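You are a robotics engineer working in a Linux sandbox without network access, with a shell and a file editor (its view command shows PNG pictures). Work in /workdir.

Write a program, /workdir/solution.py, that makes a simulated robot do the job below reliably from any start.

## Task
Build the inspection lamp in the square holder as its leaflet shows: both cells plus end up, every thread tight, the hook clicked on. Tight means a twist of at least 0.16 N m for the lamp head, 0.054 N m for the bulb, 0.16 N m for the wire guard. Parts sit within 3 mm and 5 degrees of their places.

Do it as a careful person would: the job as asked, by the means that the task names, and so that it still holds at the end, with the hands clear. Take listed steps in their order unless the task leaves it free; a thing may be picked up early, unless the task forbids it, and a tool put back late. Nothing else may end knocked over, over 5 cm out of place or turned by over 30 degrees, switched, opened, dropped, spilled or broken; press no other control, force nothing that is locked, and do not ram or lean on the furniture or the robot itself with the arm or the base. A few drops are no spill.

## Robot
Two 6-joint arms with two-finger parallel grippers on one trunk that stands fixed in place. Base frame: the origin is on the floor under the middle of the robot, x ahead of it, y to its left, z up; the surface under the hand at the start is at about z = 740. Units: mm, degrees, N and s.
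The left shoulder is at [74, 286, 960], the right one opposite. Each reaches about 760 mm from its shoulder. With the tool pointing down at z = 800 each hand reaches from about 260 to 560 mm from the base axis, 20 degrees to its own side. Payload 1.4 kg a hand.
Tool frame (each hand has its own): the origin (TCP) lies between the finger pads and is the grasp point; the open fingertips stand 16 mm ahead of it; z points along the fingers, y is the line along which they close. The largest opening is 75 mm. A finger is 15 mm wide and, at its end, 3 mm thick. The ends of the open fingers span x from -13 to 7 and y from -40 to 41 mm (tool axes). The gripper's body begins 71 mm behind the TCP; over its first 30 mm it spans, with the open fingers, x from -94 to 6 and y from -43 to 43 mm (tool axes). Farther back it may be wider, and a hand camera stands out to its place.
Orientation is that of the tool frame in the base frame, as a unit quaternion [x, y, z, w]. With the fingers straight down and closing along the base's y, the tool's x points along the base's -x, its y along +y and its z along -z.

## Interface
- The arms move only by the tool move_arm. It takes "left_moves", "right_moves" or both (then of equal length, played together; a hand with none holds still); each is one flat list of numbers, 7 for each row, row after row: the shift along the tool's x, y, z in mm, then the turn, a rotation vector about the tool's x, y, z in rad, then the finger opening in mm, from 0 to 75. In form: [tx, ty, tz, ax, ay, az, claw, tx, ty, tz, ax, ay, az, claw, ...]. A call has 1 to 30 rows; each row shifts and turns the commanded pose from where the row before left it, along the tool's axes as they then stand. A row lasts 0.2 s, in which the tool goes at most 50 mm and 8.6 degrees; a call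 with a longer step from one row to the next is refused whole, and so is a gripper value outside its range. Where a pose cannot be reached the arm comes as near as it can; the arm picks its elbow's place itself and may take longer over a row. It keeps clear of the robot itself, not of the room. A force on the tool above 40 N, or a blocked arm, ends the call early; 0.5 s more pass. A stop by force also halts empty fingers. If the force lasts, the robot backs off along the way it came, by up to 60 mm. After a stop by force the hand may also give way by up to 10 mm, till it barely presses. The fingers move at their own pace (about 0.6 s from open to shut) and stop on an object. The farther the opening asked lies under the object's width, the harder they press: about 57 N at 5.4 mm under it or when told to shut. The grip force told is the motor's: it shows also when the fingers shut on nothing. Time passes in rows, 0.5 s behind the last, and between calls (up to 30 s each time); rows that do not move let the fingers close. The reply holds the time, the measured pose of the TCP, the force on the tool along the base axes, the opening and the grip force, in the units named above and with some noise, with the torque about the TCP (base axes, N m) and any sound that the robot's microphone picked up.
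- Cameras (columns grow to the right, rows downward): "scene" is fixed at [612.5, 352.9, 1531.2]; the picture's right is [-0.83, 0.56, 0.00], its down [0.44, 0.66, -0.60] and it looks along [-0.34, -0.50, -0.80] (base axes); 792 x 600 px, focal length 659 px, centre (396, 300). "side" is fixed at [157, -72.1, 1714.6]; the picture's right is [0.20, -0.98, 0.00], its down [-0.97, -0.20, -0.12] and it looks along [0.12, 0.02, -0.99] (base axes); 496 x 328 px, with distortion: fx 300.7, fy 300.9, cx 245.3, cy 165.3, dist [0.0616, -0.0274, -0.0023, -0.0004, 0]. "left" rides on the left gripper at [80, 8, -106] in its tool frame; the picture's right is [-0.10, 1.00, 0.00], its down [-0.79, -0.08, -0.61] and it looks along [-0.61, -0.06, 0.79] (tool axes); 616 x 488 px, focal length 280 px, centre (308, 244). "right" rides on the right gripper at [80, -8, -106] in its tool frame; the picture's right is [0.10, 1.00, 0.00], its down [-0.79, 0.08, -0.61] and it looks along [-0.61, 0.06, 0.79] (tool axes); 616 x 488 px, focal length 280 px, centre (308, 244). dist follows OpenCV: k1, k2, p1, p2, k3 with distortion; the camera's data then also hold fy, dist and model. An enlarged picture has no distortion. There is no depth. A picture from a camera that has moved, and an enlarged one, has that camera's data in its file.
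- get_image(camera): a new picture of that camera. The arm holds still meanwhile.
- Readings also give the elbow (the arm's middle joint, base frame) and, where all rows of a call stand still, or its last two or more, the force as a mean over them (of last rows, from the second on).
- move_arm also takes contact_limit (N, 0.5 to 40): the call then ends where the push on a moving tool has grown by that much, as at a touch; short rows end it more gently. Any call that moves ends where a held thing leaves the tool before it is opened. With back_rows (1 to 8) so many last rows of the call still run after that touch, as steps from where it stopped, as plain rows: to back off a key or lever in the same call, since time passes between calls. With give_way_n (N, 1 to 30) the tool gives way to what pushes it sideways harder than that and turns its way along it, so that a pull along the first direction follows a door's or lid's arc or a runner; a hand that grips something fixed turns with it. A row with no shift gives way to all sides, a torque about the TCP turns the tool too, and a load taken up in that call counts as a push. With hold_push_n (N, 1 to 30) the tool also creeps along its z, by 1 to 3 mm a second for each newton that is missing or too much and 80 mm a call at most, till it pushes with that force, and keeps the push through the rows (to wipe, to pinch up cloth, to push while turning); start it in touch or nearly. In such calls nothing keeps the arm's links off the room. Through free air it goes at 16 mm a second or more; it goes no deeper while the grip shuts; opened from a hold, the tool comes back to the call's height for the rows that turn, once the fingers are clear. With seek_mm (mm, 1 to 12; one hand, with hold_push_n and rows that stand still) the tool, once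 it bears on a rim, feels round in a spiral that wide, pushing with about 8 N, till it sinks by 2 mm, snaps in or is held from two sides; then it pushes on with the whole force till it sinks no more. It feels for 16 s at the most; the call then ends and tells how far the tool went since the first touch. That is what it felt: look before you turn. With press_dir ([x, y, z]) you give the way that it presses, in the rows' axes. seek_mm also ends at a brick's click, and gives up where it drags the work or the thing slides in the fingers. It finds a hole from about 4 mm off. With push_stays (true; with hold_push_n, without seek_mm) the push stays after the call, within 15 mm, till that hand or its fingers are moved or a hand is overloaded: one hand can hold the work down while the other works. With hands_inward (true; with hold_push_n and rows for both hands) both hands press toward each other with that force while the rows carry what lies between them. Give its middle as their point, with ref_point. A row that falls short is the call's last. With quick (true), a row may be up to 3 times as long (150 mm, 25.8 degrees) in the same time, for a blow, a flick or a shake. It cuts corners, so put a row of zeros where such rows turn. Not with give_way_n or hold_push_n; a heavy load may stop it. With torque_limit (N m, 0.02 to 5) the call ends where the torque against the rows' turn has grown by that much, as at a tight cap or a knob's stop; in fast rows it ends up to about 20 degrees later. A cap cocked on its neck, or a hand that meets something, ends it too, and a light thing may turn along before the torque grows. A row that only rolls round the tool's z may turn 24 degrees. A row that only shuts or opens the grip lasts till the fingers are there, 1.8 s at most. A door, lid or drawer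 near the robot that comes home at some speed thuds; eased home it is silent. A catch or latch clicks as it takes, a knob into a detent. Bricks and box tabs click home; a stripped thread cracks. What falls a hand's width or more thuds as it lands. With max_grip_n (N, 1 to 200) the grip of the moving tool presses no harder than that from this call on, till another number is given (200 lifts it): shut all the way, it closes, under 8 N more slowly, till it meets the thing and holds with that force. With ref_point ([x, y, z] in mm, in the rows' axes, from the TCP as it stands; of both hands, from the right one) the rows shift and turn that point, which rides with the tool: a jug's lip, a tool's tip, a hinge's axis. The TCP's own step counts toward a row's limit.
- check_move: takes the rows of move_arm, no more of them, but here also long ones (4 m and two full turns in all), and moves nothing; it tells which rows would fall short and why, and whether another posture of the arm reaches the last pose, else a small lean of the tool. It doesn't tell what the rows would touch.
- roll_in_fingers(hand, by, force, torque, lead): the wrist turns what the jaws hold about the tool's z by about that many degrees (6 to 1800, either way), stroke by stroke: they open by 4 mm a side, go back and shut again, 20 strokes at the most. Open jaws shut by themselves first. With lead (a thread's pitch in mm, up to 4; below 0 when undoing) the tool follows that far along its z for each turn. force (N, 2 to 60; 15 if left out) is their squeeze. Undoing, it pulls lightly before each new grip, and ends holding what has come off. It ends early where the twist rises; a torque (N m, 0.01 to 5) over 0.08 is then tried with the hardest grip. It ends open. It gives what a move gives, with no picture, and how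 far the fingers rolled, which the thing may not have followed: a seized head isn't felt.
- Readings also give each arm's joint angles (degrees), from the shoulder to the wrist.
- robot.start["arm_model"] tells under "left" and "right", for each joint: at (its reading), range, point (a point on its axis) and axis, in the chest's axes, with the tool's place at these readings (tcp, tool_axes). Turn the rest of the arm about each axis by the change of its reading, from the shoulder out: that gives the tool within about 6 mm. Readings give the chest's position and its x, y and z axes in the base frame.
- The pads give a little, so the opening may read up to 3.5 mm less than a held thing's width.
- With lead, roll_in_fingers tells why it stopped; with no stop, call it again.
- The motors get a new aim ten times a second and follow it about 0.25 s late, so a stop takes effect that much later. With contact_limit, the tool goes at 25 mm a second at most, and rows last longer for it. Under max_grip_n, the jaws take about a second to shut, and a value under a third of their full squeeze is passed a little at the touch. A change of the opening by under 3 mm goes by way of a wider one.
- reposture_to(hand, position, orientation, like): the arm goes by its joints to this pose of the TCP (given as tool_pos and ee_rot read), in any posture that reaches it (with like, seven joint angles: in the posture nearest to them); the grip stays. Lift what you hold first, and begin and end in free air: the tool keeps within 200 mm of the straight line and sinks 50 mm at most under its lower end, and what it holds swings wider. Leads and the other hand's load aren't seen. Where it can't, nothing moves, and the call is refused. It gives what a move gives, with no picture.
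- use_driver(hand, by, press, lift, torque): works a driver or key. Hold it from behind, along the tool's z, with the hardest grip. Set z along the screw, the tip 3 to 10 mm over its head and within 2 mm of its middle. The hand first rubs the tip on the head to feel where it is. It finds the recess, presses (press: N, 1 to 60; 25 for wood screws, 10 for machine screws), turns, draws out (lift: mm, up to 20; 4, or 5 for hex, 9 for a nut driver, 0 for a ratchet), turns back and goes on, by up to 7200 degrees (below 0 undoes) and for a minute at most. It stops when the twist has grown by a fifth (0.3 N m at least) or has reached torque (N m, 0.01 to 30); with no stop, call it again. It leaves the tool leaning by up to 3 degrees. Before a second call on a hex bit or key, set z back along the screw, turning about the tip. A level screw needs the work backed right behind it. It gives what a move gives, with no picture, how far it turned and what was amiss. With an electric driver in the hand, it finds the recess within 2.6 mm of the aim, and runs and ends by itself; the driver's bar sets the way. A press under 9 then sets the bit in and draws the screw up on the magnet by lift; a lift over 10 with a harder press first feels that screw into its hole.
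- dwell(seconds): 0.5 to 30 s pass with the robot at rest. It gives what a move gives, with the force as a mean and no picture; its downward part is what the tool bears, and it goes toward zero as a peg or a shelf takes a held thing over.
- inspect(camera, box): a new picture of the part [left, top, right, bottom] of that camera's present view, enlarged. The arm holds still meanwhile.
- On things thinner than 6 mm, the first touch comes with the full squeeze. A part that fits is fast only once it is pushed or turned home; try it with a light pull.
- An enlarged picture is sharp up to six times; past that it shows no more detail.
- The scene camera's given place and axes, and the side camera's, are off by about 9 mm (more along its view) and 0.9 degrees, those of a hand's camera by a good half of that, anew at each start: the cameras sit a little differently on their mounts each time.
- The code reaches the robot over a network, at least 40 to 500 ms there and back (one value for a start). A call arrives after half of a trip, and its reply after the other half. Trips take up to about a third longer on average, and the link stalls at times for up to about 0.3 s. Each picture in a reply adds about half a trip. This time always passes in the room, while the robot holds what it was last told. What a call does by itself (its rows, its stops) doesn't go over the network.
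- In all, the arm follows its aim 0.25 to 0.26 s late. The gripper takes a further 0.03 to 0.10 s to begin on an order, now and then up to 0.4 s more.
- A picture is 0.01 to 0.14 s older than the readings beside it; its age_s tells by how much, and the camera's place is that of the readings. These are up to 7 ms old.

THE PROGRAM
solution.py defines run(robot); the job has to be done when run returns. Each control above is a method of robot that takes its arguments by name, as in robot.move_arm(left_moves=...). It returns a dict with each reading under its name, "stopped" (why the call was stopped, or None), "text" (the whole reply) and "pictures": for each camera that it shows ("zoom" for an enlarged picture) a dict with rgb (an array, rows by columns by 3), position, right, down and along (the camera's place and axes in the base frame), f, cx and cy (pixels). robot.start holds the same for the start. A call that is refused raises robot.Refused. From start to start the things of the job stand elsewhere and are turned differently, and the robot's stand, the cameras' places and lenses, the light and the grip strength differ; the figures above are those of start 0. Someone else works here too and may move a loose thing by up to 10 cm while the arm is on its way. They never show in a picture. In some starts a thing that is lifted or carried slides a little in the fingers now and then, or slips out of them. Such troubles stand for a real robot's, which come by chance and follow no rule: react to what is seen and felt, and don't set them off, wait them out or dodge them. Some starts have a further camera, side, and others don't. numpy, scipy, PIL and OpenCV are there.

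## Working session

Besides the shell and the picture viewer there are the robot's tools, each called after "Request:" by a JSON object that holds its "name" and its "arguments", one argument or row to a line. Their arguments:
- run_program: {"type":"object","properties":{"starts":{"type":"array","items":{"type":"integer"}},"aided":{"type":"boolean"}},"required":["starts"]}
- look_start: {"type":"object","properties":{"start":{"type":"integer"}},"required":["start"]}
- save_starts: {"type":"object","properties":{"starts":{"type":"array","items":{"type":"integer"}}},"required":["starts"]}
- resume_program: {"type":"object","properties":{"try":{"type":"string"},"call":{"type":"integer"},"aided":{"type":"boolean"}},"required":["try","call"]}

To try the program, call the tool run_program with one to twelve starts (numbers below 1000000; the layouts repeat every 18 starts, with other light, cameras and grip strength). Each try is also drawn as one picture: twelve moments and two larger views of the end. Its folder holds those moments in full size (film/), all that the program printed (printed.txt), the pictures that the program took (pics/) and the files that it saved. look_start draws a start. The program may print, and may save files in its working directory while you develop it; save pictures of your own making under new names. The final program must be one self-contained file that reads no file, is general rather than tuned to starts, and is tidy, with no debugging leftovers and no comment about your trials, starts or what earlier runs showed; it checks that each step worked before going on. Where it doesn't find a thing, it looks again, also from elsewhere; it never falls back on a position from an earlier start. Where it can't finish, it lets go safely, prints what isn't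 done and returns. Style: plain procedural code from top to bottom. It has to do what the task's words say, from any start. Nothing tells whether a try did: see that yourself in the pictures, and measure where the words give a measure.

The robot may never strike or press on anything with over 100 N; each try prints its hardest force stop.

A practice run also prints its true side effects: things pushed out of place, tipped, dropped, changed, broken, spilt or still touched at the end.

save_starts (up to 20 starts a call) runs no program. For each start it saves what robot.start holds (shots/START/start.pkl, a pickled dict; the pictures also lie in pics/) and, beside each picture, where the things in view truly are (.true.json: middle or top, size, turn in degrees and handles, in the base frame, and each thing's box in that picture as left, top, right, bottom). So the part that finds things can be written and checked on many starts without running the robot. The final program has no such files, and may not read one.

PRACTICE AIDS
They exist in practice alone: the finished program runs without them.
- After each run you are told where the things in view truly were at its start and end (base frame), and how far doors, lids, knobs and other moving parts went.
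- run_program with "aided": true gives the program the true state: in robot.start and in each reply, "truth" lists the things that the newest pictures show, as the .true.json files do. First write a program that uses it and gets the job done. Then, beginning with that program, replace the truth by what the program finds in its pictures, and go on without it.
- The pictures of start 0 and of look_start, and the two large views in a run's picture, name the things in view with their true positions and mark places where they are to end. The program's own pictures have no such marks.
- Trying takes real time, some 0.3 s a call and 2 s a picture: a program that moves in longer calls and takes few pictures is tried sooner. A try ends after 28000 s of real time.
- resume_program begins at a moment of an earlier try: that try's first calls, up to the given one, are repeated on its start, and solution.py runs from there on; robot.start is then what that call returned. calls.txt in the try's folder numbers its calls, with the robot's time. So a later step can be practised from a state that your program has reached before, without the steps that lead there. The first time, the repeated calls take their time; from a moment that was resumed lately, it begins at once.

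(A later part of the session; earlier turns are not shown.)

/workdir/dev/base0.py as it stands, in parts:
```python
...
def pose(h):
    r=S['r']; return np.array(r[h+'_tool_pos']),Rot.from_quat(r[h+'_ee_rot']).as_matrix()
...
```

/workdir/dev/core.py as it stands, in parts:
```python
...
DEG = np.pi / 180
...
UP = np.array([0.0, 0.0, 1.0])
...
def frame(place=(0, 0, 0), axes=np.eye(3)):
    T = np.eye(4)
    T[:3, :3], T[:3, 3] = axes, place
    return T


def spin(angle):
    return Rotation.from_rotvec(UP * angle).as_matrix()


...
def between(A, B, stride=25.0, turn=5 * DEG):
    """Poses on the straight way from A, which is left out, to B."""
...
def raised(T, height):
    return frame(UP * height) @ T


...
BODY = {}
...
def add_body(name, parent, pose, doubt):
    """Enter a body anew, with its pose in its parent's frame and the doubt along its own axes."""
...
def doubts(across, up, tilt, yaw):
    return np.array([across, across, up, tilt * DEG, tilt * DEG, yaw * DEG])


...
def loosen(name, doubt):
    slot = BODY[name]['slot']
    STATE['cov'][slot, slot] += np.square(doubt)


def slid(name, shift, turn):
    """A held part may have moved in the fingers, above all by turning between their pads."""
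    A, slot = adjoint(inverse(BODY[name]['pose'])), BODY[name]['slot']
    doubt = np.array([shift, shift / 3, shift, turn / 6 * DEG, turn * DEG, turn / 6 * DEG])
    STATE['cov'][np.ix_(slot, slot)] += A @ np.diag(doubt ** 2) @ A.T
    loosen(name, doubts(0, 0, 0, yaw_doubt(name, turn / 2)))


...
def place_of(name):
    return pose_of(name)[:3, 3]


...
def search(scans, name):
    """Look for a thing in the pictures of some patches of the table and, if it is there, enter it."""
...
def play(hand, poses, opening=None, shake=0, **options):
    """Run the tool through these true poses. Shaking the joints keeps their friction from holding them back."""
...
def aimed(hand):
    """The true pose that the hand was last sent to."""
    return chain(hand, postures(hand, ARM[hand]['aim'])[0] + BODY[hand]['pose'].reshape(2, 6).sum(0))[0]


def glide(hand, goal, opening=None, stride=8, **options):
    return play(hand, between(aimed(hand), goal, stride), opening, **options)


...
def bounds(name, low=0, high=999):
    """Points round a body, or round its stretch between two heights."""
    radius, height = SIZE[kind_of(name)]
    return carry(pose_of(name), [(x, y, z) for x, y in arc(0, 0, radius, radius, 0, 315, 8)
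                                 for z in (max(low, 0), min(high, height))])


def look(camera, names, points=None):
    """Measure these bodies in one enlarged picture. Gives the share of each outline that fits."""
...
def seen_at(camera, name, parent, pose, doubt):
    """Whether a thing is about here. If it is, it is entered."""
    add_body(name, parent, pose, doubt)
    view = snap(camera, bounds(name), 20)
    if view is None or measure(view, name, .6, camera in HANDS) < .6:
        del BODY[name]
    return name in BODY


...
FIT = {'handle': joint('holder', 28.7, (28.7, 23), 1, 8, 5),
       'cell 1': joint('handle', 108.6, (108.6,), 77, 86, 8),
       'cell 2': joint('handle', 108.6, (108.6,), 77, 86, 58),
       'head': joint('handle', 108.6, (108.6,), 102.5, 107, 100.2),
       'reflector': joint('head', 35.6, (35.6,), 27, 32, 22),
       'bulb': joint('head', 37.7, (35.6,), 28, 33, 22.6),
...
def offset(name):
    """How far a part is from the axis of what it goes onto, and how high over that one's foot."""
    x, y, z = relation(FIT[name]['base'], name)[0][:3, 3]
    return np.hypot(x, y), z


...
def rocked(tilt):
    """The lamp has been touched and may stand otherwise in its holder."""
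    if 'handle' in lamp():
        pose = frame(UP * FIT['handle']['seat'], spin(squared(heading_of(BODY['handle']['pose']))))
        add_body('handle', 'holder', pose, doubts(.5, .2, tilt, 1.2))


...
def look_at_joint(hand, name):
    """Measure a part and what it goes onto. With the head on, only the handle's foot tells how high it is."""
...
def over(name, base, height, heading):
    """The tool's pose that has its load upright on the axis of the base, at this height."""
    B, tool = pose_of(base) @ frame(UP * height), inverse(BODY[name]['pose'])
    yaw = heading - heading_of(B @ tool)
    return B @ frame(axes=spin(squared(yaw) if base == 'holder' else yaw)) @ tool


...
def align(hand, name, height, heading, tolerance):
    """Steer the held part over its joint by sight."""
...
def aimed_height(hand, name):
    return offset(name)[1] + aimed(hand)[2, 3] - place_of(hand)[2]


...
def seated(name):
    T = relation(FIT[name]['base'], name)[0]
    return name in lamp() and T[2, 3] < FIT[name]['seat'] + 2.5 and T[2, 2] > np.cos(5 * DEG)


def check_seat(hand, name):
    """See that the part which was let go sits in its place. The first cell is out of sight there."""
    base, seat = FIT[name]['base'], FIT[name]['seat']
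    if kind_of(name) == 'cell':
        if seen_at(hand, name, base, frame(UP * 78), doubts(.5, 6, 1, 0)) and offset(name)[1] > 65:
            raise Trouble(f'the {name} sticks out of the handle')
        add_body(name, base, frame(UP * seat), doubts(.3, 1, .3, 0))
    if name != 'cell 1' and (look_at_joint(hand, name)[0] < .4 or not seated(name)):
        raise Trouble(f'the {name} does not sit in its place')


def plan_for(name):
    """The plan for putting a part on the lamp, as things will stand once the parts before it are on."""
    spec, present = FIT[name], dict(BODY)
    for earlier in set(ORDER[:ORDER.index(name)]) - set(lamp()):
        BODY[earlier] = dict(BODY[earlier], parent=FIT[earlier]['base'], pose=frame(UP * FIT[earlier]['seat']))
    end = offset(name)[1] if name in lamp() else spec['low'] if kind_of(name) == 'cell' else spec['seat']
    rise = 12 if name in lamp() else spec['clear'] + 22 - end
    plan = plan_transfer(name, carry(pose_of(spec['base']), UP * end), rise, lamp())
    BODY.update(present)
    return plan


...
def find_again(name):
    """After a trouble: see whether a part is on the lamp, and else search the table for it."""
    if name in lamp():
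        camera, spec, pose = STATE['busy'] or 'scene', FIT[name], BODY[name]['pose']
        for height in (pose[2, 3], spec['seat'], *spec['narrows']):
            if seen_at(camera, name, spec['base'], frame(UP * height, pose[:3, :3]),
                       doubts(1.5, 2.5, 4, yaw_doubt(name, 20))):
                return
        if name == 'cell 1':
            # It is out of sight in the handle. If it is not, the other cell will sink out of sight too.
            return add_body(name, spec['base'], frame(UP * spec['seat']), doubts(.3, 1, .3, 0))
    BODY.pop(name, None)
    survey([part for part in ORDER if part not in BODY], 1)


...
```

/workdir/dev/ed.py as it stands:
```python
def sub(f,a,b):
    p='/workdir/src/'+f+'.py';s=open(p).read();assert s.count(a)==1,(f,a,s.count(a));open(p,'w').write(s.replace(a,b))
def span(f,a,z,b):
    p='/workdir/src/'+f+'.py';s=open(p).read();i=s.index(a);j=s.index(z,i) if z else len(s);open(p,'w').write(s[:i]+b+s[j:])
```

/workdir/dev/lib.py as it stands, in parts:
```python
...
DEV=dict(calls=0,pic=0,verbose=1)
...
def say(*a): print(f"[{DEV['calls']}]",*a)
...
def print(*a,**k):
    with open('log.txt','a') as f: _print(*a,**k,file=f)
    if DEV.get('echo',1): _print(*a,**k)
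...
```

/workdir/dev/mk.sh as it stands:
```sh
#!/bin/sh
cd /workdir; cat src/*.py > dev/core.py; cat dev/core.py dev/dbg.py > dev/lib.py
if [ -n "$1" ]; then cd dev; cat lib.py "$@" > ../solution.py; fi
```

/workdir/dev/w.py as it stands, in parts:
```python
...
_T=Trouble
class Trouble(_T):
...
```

```bash
cd /workdir/dev; export OMP_NUM_THREADS=1 OPENBLAS_NUM_THREADS=1; python3 - <<'EOF'
from ed import *
span('j_steps',"def check_seat","def plan_for",'''def check_seat(hand, name):
    """See that the part which was let go sits in its place. The first cell has to be out of sight."""
    base, seat = FIT[name]['base'], FIT[name]['seat']
    if name == 'cell 1':
        look(hand, [base])
        if seen_at(hand, name, base, frame(UP * FIT[name]['low']), doubts(.5, 5, 1, 0)):
            raise Trouble(f'the {name} sticks out of the handle')
        add_body(name, base, frame(UP * seat), doubts(.3, 1, .3, 0))
    elif look_at_joint(hand, name)[0] < .4 or not seated(name):
        raise Trouble(f'the {name} does not sit in its place')


''')
sub('j_steps',"""        for height in (pose[2, 3], spec['seat'], *spec['narrows']):""","""        del BODY[name]
        look(camera, [spec['base']])
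        for height in (pose[2, 3], spec['seat'], spec['low'], *spec['narrows']):""")
EOF
cat > q10.py <<'EOF'
_work_in=work_in
def descend(hand,goal,short,radius,shake,sweep,heading):
    a=spin(heading)[:,0];start=aimed(hand);drop=start[2,3]-goal[2,3]
    goal=frame(-a*short)@goal
    way=between(raised(goal,drop),goal,max(.35,drop/28))
    fade=np.minimum(1,np.arange(len(way))[::-1]/4)
    way[:,:2,3]+=radius*fade[:,None]*np.array([spin(k*50*DEG)[:2,0] for k in range(len(way))])
    way[:,:3,3]-=np.outer(sweep*np.clip((np.arange(len(way))/len(way)-.45)/.55,0,1),a)
    play(hand,way,shake=shake*fade)
VAR1=[(0,.3,1.8,0),(1.2,.3,1.8,0),(2.2,.3,1.8,0),(0,.3,1.8,5),(1.2,0,1.2,0)]
VAR2=[(0,.3,1.8,0),(.8,.3,1.8,0),(1.6,.3,1.8,0),(0,.3,1.8,5),(.8,0,1.2,0),(0,.3,1.8,2.5),(0,.3,2.6,0)]
def work_in(name,plan):
    if name=='globe' and not DEV.get('did'):
        DEV['did']=1;hand,heading=plan['hand'],plan['put'];k2=int(DEV['t'])%7;DEV['save']=0;DEV['verbose']=0
        def attempt(level,v,tag,centre):
            glide(hand,raised(aimed(hand),max(0,level+6-aimed_height(hand,name))),stride=3);rocked(.3)
            align(hand,name,level+4,heading,1)
            r=np.zeros(3)
            if centre:
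                loosen('reflector',doubts(.6,0,.3,0));look(hand,['reflector'],np.r_[bounds('reflector'),bounds('head')]);r=(place_of('reflector')-place_of('head'))*(1,1,0)
            z0=offset(name)[1]
            descend(hand,frame(r)@over(name,'head',level-5.5,heading),*v,heading)
            rocked(1.2);slid(name,.5,2);look_at_joint(hand,name);ok=offset(name)[1]<level-2
            say('TRIAL',tag,v,int(ok),'z0 %.1f z %.1f r %.1f'%(z0,offset(name)[1],np.linalg.norm(r)));return ok
        for k in range(15):
            if attempt(37.9,VAR1[k%5],'A',1):
                for _ in range(2): attempt(28.6,VAR2[k2%7],'B',0);k2+=1
        glide(hand,raised(aimed(hand),max(0,44-aimed_height(hand,name))),stride=3);rocked(.3);look_at_joint(hand,name)
        raise _T('stop')
    _work_in(name,plan)
_run2=run
EOF
./mk.sh w.py q10.py
```

```text
(no output)
```

Request:
{"name": "run_program", "arguments": {
  "starts": [76,77,81,87,73,82],
  "aided": true
}}

```text
start 76: the program ran to its end; ended at 1145 s after 584 calls; force stops 0; side effects: il globe is still touched; picture: runs/024_start76/film.png
truly, at the start (base frame, mm): lamp handle middle [505.0, 114.0, 794.0], turned -39.0 degrees; dry cell middle [439.0, 179.0, 765.0], turned 102.0 degrees; dry cell middle [342.0, 167.0, 765.0], turned -22.0 degrees; reflector middle [385.0, 33.0, 748.0], turned 121.0 degrees; lamp globe middle [577.0, 115.0, 774.0], turned -115.0 degrees; lamp head middle [511.0, 205.0, 758.0], turned -2.0 degrees; bulb middle [580.0, -119.0, 765.0], turned -171.0 degrees; wire guard middle [371.0, -201.0, 783.0], turned 2.0 degrees; swivel hook middle [498.0, -125.0, 767.0], turned 55.0 degrees; black thumb nut middle [515.0, 469.0, 876.0], turned -90.0 degrees;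 gearbox cover middle [515.0, 530.0, 858.0], turned -90.0 degrees; red scrap tray middle [415.0, 350.0, 752.0], turned -87.0 degrees; yellow patch lead middle [445.0, -457.0, 743.0]; stripped gear middle [565.0, 365.0, 754.0], turned -90.0 degrees; yellow banana plug middle [591.0, -379.0, 747.0], turned 90.0 degrees; yellow banana plug middle [591.0, -535.0, 747.0], turned 90.0 degrees
truly, at the end (base frame, mm): lamp handle middle [515.0, -10.0, 799.0], turned 1.0 degrees; dry cell middle [515.0, -10.0, 828.0], turned 87.0 degrees; dry cell middle [515.0, -11.0, 778.0], turned -57.0 degrees; reflector middle [516.0, -11.0, 875.0], turned 127.0 degrees; lamp globe middle [515.0, -8.0, 921.0], turned -130.0 degrees; lamp head middle [515.0, -10.0, 863.0], turned -23.0 degrees; bulb middle [515.0, -10.0, 894.0], turned -138.0 degrees; wire guard middle [371.0, -201.0, 783.0], turned 2.0 degrees; swivel hook middle [498.0, -125.0, 767.0], turned 55.0 degrees; yellow patch lead middle [445.0, -457.0, 743.0]; lamp leaflet middle [798.0, -36.0, 873.0], turned -96.0 degrees; yellow banana plug middle [591.0, -535.0, 747.0], turned 90.0 degrees; yellow banana plug middle [591.0, -379.0, 747.0], turned 90.0 degrees; blue banana plug middle [591.0, -582.0, 747.0], turned 90.0 degrees; red scrap tray middle [415.0, 350.0, 752.0], turned -87.0 degrees; stripped gear middle [565.0, 365.0, 754.0], turned -90.0 degrees
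Traceback (most recent call last):
  File "solution.py", line 1559, in run
    try: _run(Spy(robot))
         ~~~~^^^^^^^^^^^^
  File "solution.py", line 1448, in run
    build()
    ~~~~~^^
  File "solution.py", line 1432, in build
    add_part(name)
    ~~~~~~~~^^^^^^
  File "solution.py", line 1537, in g
    r=f(*a,**k)
  File "solution.py", line 1376, in add_part
    work_in(name, plan)
    ~~~~~~~^^^^^^^^^^^^
  File "solution.py", line 1592, in work_in
    raise _T('stop')
<run_path>.Trouble: stop

 || [] t 1144.9

start 77: the program ran to its end; ended at 1191 s after 530 calls; force stops 0; side effects: il globe is still touched; picture: runs/024_start77/film.png
truly, at the start (base frame, mm): lamp handle middle [553.0, -60.0, 794.0], turned 105.0 degrees; dry cell middle [528.0, 260.0, 765.0], turned -35.0 degrees; dry cell middle [477.0, 81.0, 765.0], turned 101.0 degrees; reflector middle [457.0, 212.0, 748.0], turned 93.0 degrees; lamp globe middle [364.0, -57.0, 774.0], turned 55.0 degrees; lamp head middle [540.0, 11.0, 758.0], turned -91.0 degrees; bulb middle [297.0, -28.0, 765.0], turned -23.0 degrees; wire guard middle [552.0, -140.0, 783.0], turned -77.0 degrees; swivel hook middle [346.0, 38.0, 767.0], turned -167.0 degrees; red scrap tray middle [315.0, 350.0, 752.0], turned -87.0 degrees; stripped gear middle [465.0, 365.0, 754.0], turned -90.0 degrees; black thumb nut middle [415.0, 469.0, 876.0], turned -90.0 degrees; yellow banana plug middle [491.0, -379.0, 747.0], turned 90.0 degrees; yellow patch lead middle [345.0, -457.0, 743.0]; gearbox cover middle [415.0, 530.0, 858.0], turned -90.0 degrees; lamp leaflet middle [722.0, 27.0, 873.0], turned -89.0 degrees
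truly, at the end (base frame, mm): lamp handle middle [415.0, -10.0, 799.0], turned 90.0 degrees; dry cell middle [416.0, -9.0, 778.0], turned -73.0 degrees; dry cell middle [416.0, -9.0, 828.0], turned 86.0 degrees; reflector middle [416.0, -10.0, 875.0], turned 54.0 degrees; lamp globe middle [416.0, -10.0, 918.0], turned 54.0 degrees; lamp head middle [415.0, -10.0, 863.0], turned -101.0 degrees; bulb middle [415.0, -10.0, 894.0], turned -7.0 degrees; wire guard middle [552.0, -140.0, 783.0], turned -77.0 degrees; swivel hook middle [346.0, 38.0, 767.0], turned -167.0 degrees; black thumb nut middle [415.0, 469.0, 876.0], turned -90.0 degrees; gearbox cover middle [415.0, 530.0, 858.0], turned -90.0 degrees; red scrap tray middle [315.0, 350.0, 752.0], turned -87.0 degrees; stripped gear middle [465.0, 365.0, 754.0], turned -90.0 degrees; lamp leaflet middle [722.0, 27.0, 873.0], turned -89.0 degrees; yellow banana plug middle [491.0, -379.0, 747.0], turned 90.0 degrees; gearbox leaflet middle [723.0, 530.0, 873.0], turned -90.0 degrees
Traceback (most recent call last):
  File "solution.py", line 1559, in run
    try: _run(Spy(robot))
         ~~~~^^^^^^^^^^^^
  File "solution.py", line 1448, in run
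    build()
    ~~~~~^^
  File "solution.py", line 1432, in build
    add_part(name)
    ~~~~~~~~^^^^^^
  File "solution.py", line 1537, in g
    r=f(*a,**k)
  File "solution.py", line 1376, in add_part
    work_in(name, plan)
    ~~~~~~~^^^^^^^^^^^^
  File "solution.py", line 1592, in work_in
    raise _T('stop')
<run_path>.Trouble: stop

 || [] t 1190.7

start 81: the program ran to its end; ended at 1207 s after 579 calls; force stops 0; side effects: il globe is still touched; picture: runs/024_start81/film.png
truly, at the start (base frame, mm): lamp handle middle [266.0, -167.0, 794.0], turned 120.0 degrees; dry cell middle [427.0, 319.0, 765.0], turned 114.0 degrees; dry cell middle [411.0, 148.0, 765.0], turned -94.0 degrees; reflector middle [360.0, 187.0, 748.0], turned 93.0 degrees; lamp globe middle [488.0, -53.0, 774.0], turned 54.0 degrees; lamp head middle [362.0, -63.0, 758.0], turned -63.0 degrees; bulb middle [333.0, 52.0, 765.0], turned -117.0 degrees; wire guard middle [356.0, -165.0, 783.0], turned -171.0 degrees; swivel hook middle [510.0, 27.0, 767.0], turned 115.0 degrees; yellow banana plug middle [491.0, -329.0, 747.0], turned 90.0 degrees; yellow patch lead middle [345.0, -407.0, 743.0]; red scrap tray middle [315.0, 400.0, 752.0], turned -87.0 degrees
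truly, at the end (base frame, mm): lamp handle middle [415.0, 40.0, 799.0], turned 91.0 degrees; dry cell middle [415.0, 39.0, 778.0], turned 83.0 degrees; dry cell middle [415.0, 40.0, 828.0], turned -102.0 degrees; reflector middle [414.0, 40.0, 875.0], turned 76.0 degrees; lamp globe middle [414.0, 41.0, 919.0], turned 26.0 degrees; lamp head middle [415.0, 40.0, 863.0], turned -77.0 degrees; bulb middle [415.0, 40.0, 894.0], turned -97.0 degrees; wire guard middle [356.0, -165.0, 783.0], turned -171.0 degrees; swivel hook middle [510.0, 27.0, 767.0], turned 115.0 degrees; yellow patch lead middle [345.0, -407.0, 743.0]; lamp leaflet middle [682.0, 121.0, 873.0], turned -102.0 degrees; yellow banana plug middle [491.0, -485.0, 747.0], turned 90.0 degrees; blue banana plug middle [491.0, -532.0, 747.0], turned 90.0 degrees; yellow banana plug middle [491.0, -329.0, 747.0], turned 90.0 degrees; red scrap tray middle [315.0, 400.0, 752.0], turned -87.0 degrees; stripped gear middle [465.0, 415.0, 754.0], turned -90.0 degrees
Traceback (most recent call last):
  File "solution.py", line 1559, in run
    try: _run(Spy(robot))
         ~~~~^^^^^^^^^^^^
  File "solution.py", line 1448, in run
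    build()
    ~~~~~^^
  File "solution.py", line 1432, in build
    add_part(name)
    ~~~~~~~~^^^^^^
  File "solution.py", line 1537, in g
    r=f(*a,**k)
  File "solution.py", line 1376, in add_part
    work_in(name, plan)
    ~~~~~~~^^^^^^^^^^^^
  File "solution.py", line 1592, in work_in
    raise _T('stop')
<run_path>.Trouble: stop

 || [] t 1207.0

start 87: the program ran to its end; ended at 1287 s after 589 calls; force stops 0; side effects: il globe is still touched; picture: runs/024_start87/film.png
truly, at the start (base frame, mm): lamp handle middle [551.0, 5.0, 794.0], turned 76.0 degrees; dry cell middle [585.0, 99.0, 765.0], turned -141.0 degrees; dry cell middle [486.0, 78.0, 765.0], turned 158.0 degrees; reflector middle [380.0, -173.0, 748.0], turned -45.0 degrees; lamp globe middle [494.0, -212.0, 774.0], turned 38.0 degrees; lamp head middle [372.0, 173.0, 758.0], turned 0.0 degrees; bulb middle [365.0, -2.0, 765.0], turned -30.0 degrees; wire guard middle [583.0, -214.0, 783.0], turned -162.0 degrees; swivel hook middle [535.0, -115.0, 767.0], turned 99.0 degrees; black thumb nut middle [465.0, 469.0, 876.0], turned -90.0 degrees; gearbox cover middle [465.0, 530.0, 858.0], turned -90.0 degrees; red scrap tray middle [365.0, 350.0, 752.0], turned -87.0 degrees; stripped gear middle [515.0, 365.0, 754.0], turned -90.0 degrees; yellow banana plug middle [541.0, -379.0, 747.0], turned 90.0 degrees; yellow patch lead middle [395.0, -457.0, 743.0]; yellow banana plug middle [541.0, -535.0, 747.0], turned 90.0 degrees
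truly, at the end (base frame, mm): lamp handle middle [465.0, -10.0, 799.0], turned 90.0 degrees; dry cell middle [465.0, -10.0, 778.0], turned -158.0 degrees; dry cell middle [466.0, -11.0, 828.0], turned 158.0 degrees; reflector middle [464.0, -10.0, 875.0], turned -15.0 degrees; lamp globe middle [464.0, -9.0, 918.0], turned 62.0 degrees; lamp head middle [465.0, -10.0, 863.0], turned -14.0 degrees; bulb middle [465.0, -10.0, 894.0], turned -40.0 degrees; wire guard middle [583.0, -214.0, 783.0], turned -162.0 degrees; swivel hook middle [535.0, -115.0, 767.0], turned 99.0 degrees; yellow patch lead middle [395.0, -457.0, 743.0]; lamp leaflet middle [769.0, 8.0, 873.0], turned -89.0 degrees; yellow banana plug middle [541.0, -379.0, 747.0], turned 90.0 degrees; yellow banana plug middle [541.0, -535.0, 747.0], turned 90.0 degrees; blue banana plug middle [541.0, -582.0, 747.0], turned 90.0 degrees; red scrap tray middle [365.0, 350.0, 752.0], turned -87.0 degrees; stripped gear middle [515.0, 365.0, 754.0], turned -90.0 degrees
Traceback (most recent call last):
  File "solution.py", line 1559, in run
    try: _run(Spy(robot))
         ~~~~^^^^^^^^^^^^
  File "solution.py", line 1448, in run
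    build()
    ~~~~~^^
  File "solution.py", line 1432, in build
    add_part(name)
    ~~~~~~~~^^^^^^
  File "solution.py", line 1537, in g
    r=f(*a,**k)
  File "solution.py", line 1376, in add_part
    work_in(name, plan)
    ~~~~~~~^^^^^^^^^^^^
  File "solution.py", line 1592, in work_in
    raise _T('stop')
<run_path>.Trouble: stop

 || [] t 1286.0

start 73: the program ran to its end; ended at 1206 s after 562 calls; force stops 0; side effects: il globe is still touched; picture: runs/024_start73/film.png
truly, at the start (base frame, mm): lamp handle middle [615.0, -159.0, 794.0], turned -99.0 degrees; dry cell middle [467.0, 193.0, 765.0], turned 132.0 degrees; dry cell middle [520.0, 156.0, 765.0], turned -168.0 degrees; reflector middle [504.0, -155.0, 748.0], turned 143.0 degrees; lamp globe middle [390.0, 130.0, 774.0], turned 169.0 degrees; lamp head middle [592.0, 4.0, 758.0], turned -125.0 degrees; bulb middle [576.0, 114.0, 765.0], turned -117.0 degrees; wire guard middle [510.0, -233.0, 783.0], turned 78.0 degrees; swivel hook middle [424.0, -134.0, 767.0], turned 23.0 degrees; black thumb nut middle [465.0, 419.0, 876.0], turned -90.0 degrees; gearbox cover middle [465.0, 480.0, 858.0], turned -90.0 degrees; yellow patch lead middle [395.0, -507.0, 743.0]; red scrap tray middle [365.0, 300.0, 752.0], turned -87.0 degrees; yellow banana plug middle [541.0, -429.0, 747.0], turned 90.0 degrees; yellow banana plug middle [541.0, -585.0, 747.0], turned 90.0 degrees; stripped gear middle [515.0, 315.0, 754.0], turned -90.0 degrees
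truly, at the end (base frame, mm): lamp handle middle [465.0, -60.0, 799.0], turned -89.0 degrees; dry cell middle [466.0, -60.0, 778.0], turned 104.0 degrees; dry cell middle [466.0, -60.0, 828.0], turned 169.0 degrees; reflector middle [464.0, -60.0, 875.0], turned 134.0 degrees; lamp globe middle [463.0, -59.0, 923.0], turned 159.0 degrees; lamp head middle [465.0, -60.0, 863.0], turned -136.0 degrees; bulb middle [465.0, -60.0, 894.0], turned -113.0 degrees; wire guard middle [510.0, -233.0, 783.0], turned 78.0 degrees; swivel hook middle [424.0, -134.0, 767.0], turned 23.0 degrees; yellow patch lead middle [395.0, -507.0, 743.0]; yellow banana plug middle [541.0, -429.0, 747.0], turned 90.0 degrees; lamp leaflet middle [776.0, -57.0, 873.0], turned -89.0 degrees; yellow banana plug middle [541.0, -585.0, 747.0], turned 90.0 degrees; blue banana plug middle [541.0, -632.0, 747.0], turned 90.0 degrees; red scrap tray middle [365.0, 300.0, 752.0], turned -87.0 degrees; stripped gear middle [515.0, 315.0, 754.0], turned -90.0 degrees
Traceback (most recent call last):
  File "solution.py", line 1559, in run
    try: _run(Spy(robot))
         ~~~~^^^^^^^^^^^^
  File "solution.py", line 1448, in run
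    build()
    ~~~~~^^
  File "solution.py", line 1432, in build
    add_part(name)
    ~~~~~~~~^^^^^^
  File "solution.py", line 1537, in g
    r=f(*a,**k)
  File "solution.py", line 1376, in add_part
    work_in(name, plan)
    ~~~~~~~^^^^^^^^^^^^
  File "solution.py", line 1592, in work_in
    raise _T('stop')
<run_path>.Trouble: stop

the globe is not where it was || [] t 1205.1

start 82: the program ran to its end; ended at 1084 s after 588 calls; force stops 0; side effects: il globe is still touched; picture: runs/024_start82/film.png
truly, at the start (base frame, mm): lamp handle middle [372.0, 10.0, 794.0], turned 3.0 degrees; dry cell middle [521.0, 170.0, 765.0], turned -137.0 degrees; dry cell middle [357.0, 134.0, 765.0], turned 157.0 degrees; reflector middle [294.0, -150.0, 748.0], turned -80.0 degrees; lamp globe middle [510.0, 62.0, 774.0], turned 15.0 degrees; lamp head middle [607.0, 127.0, 758.0], turned 135.0 degrees; bulb middle [456.0, -112.0, 765.0], turned -26.0 degrees; wire guard middle [532.0, -189.0, 783.0], turned -6.0 degrees; swivel hook middle [394.0, 60.0, 767.0], turned 3.0 degrees; red scrap tray middle [365.0, 350.0, 752.0], turned -87.0 degrees; yellow patch lead middle [395.0, -457.0, 743.0]; black thumb nut middle [465.0, 469.0, 876.0], turned -90.0 degrees; stripped gear middle [515.0, 365.0, 754.0], turned -90.0 degrees; gearbox cover middle [465.0, 530.0, 858.0], turned -90.0 degrees; yellow banana plug middle [541.0, -379.0, 747.0], turned 90.0 degrees; yellow banana plug middle [541.0, -535.0, 747.0], turned 90.0 degrees
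truly, at the end (base frame, mm): lamp handle middle [465.0, -10.0, 799.0], turned 0.0 degrees; dry cell middle [465.0, -11.0, 778.0], turned -160.0 degrees; dry cell middle [466.0, -10.0, 828.0], turned 149.0 degrees; reflector middle [465.0, -10.0, 875.0], turned 5.0 degrees; lamp globe middle [465.0, -9.0, 918.0], turned 58.0 degrees; lamp head middle [465.0, -10.0, 863.0], turned 124.0 degrees; bulb middle [465.0, -10.0, 893.0], turned -51.0 degrees; wire guard middle [532.0, -189.0, 783.0], turned -6.0 degrees; swivel hook middle [394.0, 60.0, 767.0], turned 3.0 degrees; yellow patch lead middle [395.0, -457.0, 743.0]; lamp leaflet middle [775.0, 56.0, 873.0], turned -89.0 degrees; yellow banana plug middle [541.0, -379.0, 747.0], turned 90.0 degrees; yellow banana plug middle [541.0, -535.0, 747.0], turned 90.0 degrees; blue banana plug middle [541.0, -582.0, 747.0], turned 90.0 degrees; red scrap tray middle [365.0, 350.0, 752.0], turned -87.0 degrees; stripped gear middle [515.0, 365.0, 754.0], turned -90.0 degrees
Traceback (most recent call last):
  File "solution.py", line 1559, in run
    try: _run(Spy(robot))
         ~~~~^^^^^^^^^^^^
  File "solution.py", line 1448, in run
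    build()
    ~~~~~^^
  File "solution.py", line 1432, in build
    add_part(name)
    ~~~~~~~~^^^^^^
  File "solution.py", line 1537, in g
    r=f(*a,**k)
  File "solution.py", line 1376, in add_part
    work_in(name, plan)
    ~~~~~~~^^^^^^^^^^^^
  File "solution.py", line 1592, in work_in
    raise _T('stop')
<run_path>.Trouble: stop

the head is not seen in the hand; the left arm stopped: stopped in row 1 (left hand): the held thing left the tool; the commanded pose is now the measured one; the left arm stopped: stopped in row 7 (left hand): the held thing left the tool; the commanded pose is now the measured one; the head is not seen in the hand; the left arm stopped: stopped in row 1 (left hand): the held thing left the tool || [] t 1084.0
```

```bash
cd /workdir/runs; python3 - <<'EOF'
import re,glob,collections
R=collections.defaultdict(lambda:collections.defaultdict(str))
for d in sorted(glob.glob('024_*')):
    for l in open(d+'/log.txt'):
        m=re.search(r'TRIAL (\w) (\(.*\)) (\d) z0 ([\d.]+) z ([\d.]+) r ([\d.]+)',l)
        if m: R[m[1]+m[2]][d[-2:]]+=m[3]
for k in sorted(R):
    a=''.join(R[k].values());print(k.ljust(26),'%d/%d'%(a.count('1'),len(a)),dict(R[k]))
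EOF
awk '/PART head/{f=1} /PART reflector/{f=0} f' 024_start82/log.txt | grep -E "TROUBLE|>>|PLAN|gripped|seen_at|FOUND|text|see (left|right) head" | sed -E 's/ sd \[[^]]*\]?//; s/ +/ /g' | cut -c1-150 | head -75
```

```text
A(0, 0.3, 1.8, 0)          6/18 {'73': '101', '76': '000', '77': '000', '81': '111', '82': '100', '87': '000'}
A(0, 0.3, 1.8, 5)          10/18 {'73': '101', '76': '011', '77': '010', '81': '100', '82': '110', '87': '011'}
A(1.2, 0, 1.2, 0)          12/18 {'73': '110', '76': '100', '77': '111', '81': '111', '82': '001', '87': '101'}
A(1.2, 0.3, 1.8, 0)        11/18 {'73': '011', '76': '111', '77': '011', '81': '101', '82': '000', '87': '101'}
A(2.2, 0.3, 1.8, 0)        18/18 {'73': '111', '76': '111', '77': '111', '81': '111', '82': '111', '87': '111'}
B(0, 0.3, 1.8, 0)          4/17 {'73': '000', '76': '000', '77': '01', '81': '0001', '82': '01', '87': '001'}
B(0, 0.3, 1.8, 2.5)        3/15 {'73': '110', '76': '000', '77': '00', '81': '001', '82': '00', '87': '00'}
B(0, 0.3, 1.8, 5)          7/16 {'73': '1011', '76': '10', '77': '010', '81': '110', '82': '00', '87': '00'}
B(0, 0.3, 2.6, 0)          5/17 {'73': '010', '76': '010', '77': '01', '81': '0110', '82': '00', '87': '000'}
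B(0.8, 0, 1.2, 0)          10/16 {'73': '111', '76': '010', '77': '011', '81': '111', '82': '01', '87': '00'}
B(0.8, 0.3, 1.8, 0)        13/17 {'73': '110', '76': '11', '77': '111', '81': '1101', '82': '11', '87': '100'}
B(1.6, 0.3, 1.8, 0)        15/16 {'73': '111', '76': '11', '77': '111', '81': '111', '82': '11', '87': '101'}
[136] PLAN head [600. 131. 739.] -> [459. -7. 844.] left tilt 25 pick -17 put -37 swing 22..-97 cpu 35
[136] >> pick_up ['head'] t 203.3
[138] see left head 0.84 moved [-1.7 1.4 -2. 0.2 0.1 -0.1]
[140] see left head 0.84 moved [-0.5 -1.8 0.1 -0. -0.1 -0.2]
[142] see left head 0.82 moved [-0.3 -1.2 0.5 -0. 0. -0.1]
[144] see left head 0.83 moved [ 0.2 1. 0.1 0.1 -0. 0.1]
[146] gripped 51.4 22.0
[148] see left head 0.18 moved [ 0. 0. 0. 0. 0. -0.]
[148] TROUBLE the head is not seen in the hand | head[600.0, 129.0] z740.0 t0 y132.0
[148] >> empty_hand ['left'] t 225.7
[149] text: stopped in row 1 (left hand): the held thing left the tool; the commanded pose is now the measured one
[149] TROUBLE the left arm stopped: stopped in row 1 (left hand): the held thing left the tool; the commanded pose is now the measured one | 
[149] >> empty_hand ['left'] t 227.1
[150] gripped 0.2 0.1
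[152] >> find_again ['head'] t 232.2
[152] >> park ['left'] t 232.2
[160] FOUND head camera scene [592. 134. 740.] | head[601.0, 130.0] z740.0 t0 y132.0
[161] PLAN head [592. 134. 740.] -> [458. -6. 844.] left tilt 20 pick -17 put -37 swing 22..-97 cpu 39
[161] >> pick_up ['head'] t 237.4
[163] see left head 0.85 moved [-0.7 -0.7 -1.2 -0. 0.1 -0.1]
[165] see left head 0.83 moved [ 0.7 1. 0.6 0.1 -0.1 0.1]
[167] see left head 0.83 moved [ 0.3 0.1 0. -0. -0. 0. ]
[169] see left head 0.82 moved [-0. -0.7 -0.3 -0. -0. -0.1]
[171] gripped 51.4 21.4
[173] see left head 0.84 moved [-0.2 -0.3 -0.9 0.2 0.3 -0. ]
[173] >> bring ['head'] t 264.2
[174] text: stopped in row 7 (left hand): the held thing left the tool; the commanded pose is now the measured one
[174] TROUBLE the left arm stopped: stopped in row 7 (left hand): the held thing left the tool; the commanded pose is now the measured one | 
[174] >> empty_hand ['left'] t 266.6
[175] gripped 0.0 9.2
[177] >> find_again ['head'] t 272.1
[177] >> park ['left'] t 272.1
[185] FOUND head camera scene [585. 151. 740.] | head[593.0, 147.0] z740.0 t0 y140.0
[186] PLAN head [585. 151. 740.] -> [458. -6. 844.] left tilt 30 pick -15 put -37 swing 22..-97 cpu 44
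[186] >> pick_up ['head'] t 277.3
[188] see left head 0.83 moved [-0.7 -0.4 -1.4 0.1 0. -0.1]
[190] see left head 0.84 moved [ 0.2 0.4 0.8 -0.1 -0.1 0.1]
[192] see left head 0.83 moved [ 0.2 0.4 0.1 0.1 -0. 0. ]
[194] see left head 0.82 moved [ 0.2 0.2 -0. -0.1 0. 0.1]
[195] gripped 51.4 21.4
[197] see left head 0.22 moved [ 0. 0. 0. 0. 0. -0.]
[197] TROUBLE the head is not seen in the hand | head[587.0, 149.0] z740.0 t0 y140.0
[197] >> empty_hand ['left'] t 300.6
[198] text: stopped in row 1 (left hand): the held thing left the tool; the commanded pose is now the measured one
[198] TROUBLE the left arm stopped: stopped in row 1 (left hand): the held thing left the tool; the commanded pose is now the measured one | 
[198] >> empty_hand ['left'] t 302.0
[199] gripped 17.8 20.7
[201] >> find_again ['head'] t 307.1
[201] >> park ['left'] t 307.1
[209] FOUND head camera scene [580. 153. 740.] | head[588.0, 149.0] z740.0 t0 y144.0
[210] PLAN head [580. 153. 740.] -> [458. -6. 844.] left tilt 15 pick -15 put -37 swing 22..-97 cpu 48
[210] >> pick_up ['head'] t 311.9
[212] see left head 0.85 moved [-0.2 -0.3 0.6 0.1 -0. -0. ]
[214] see left head 0.84 moved [ 0.6 1. 0.7 -0.1 -0.1 0.1]
[216] see left head 0.81 moved [ 0.2 0.8 -0.1 0. 0. 0.2]
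[217] gripped 51.0 22.8
[219] see left head 0.82 moved [ 0.2 0.5 -0.1 -0.1 0. 0. ]
[219] >> bring ['head'] t 332.3
[221] see left head 0.80 moved [ 0.1 -0. -0.1 0. -0. 0. ]
[223] see left head 0.79 moved [-0. 0. 0. 0. 0. 0.]
[223] >> work_in ['head'] t 340.3
[226] see left head 0.78 moved [-0. 0. 0. 0. -0. -0.]
[228] see left head 0.78 moved [-0. 0. -0. 0. 0. 0.]
[230] see left head 0.79 moved [ 0. -0. -0. -0. -0. -0.]
[232] see left head 0.79 moved [-0. 0. 0. 0. 0. -0.]
[232] >> screw ['head'] t 357.7
[235] see left head 0.80 moved [ 0.8 0. -0. -0.2 -0.1 -0. ]
[237] gripped 50.9 16.9
[240] see left head 0.83 moved [-0.5 -0.6 -0.2 0. 0.1 0.1]
[242] gripped 50.6 16.2
[245] see left head 0.79 moved [ 0. -0.1 -0.3 0. -0. -0. ]
[247] gripped 50.8 15.6
[250] see left head 0.81 moved [ 0.3 -0.4 0.1 0.2 0. -0.1]
[252] gripped 51.0 16.1
[255] see left head 0.81 moved [-0.1 -0.5 -0. -0.2 0.2 -0. ]
```

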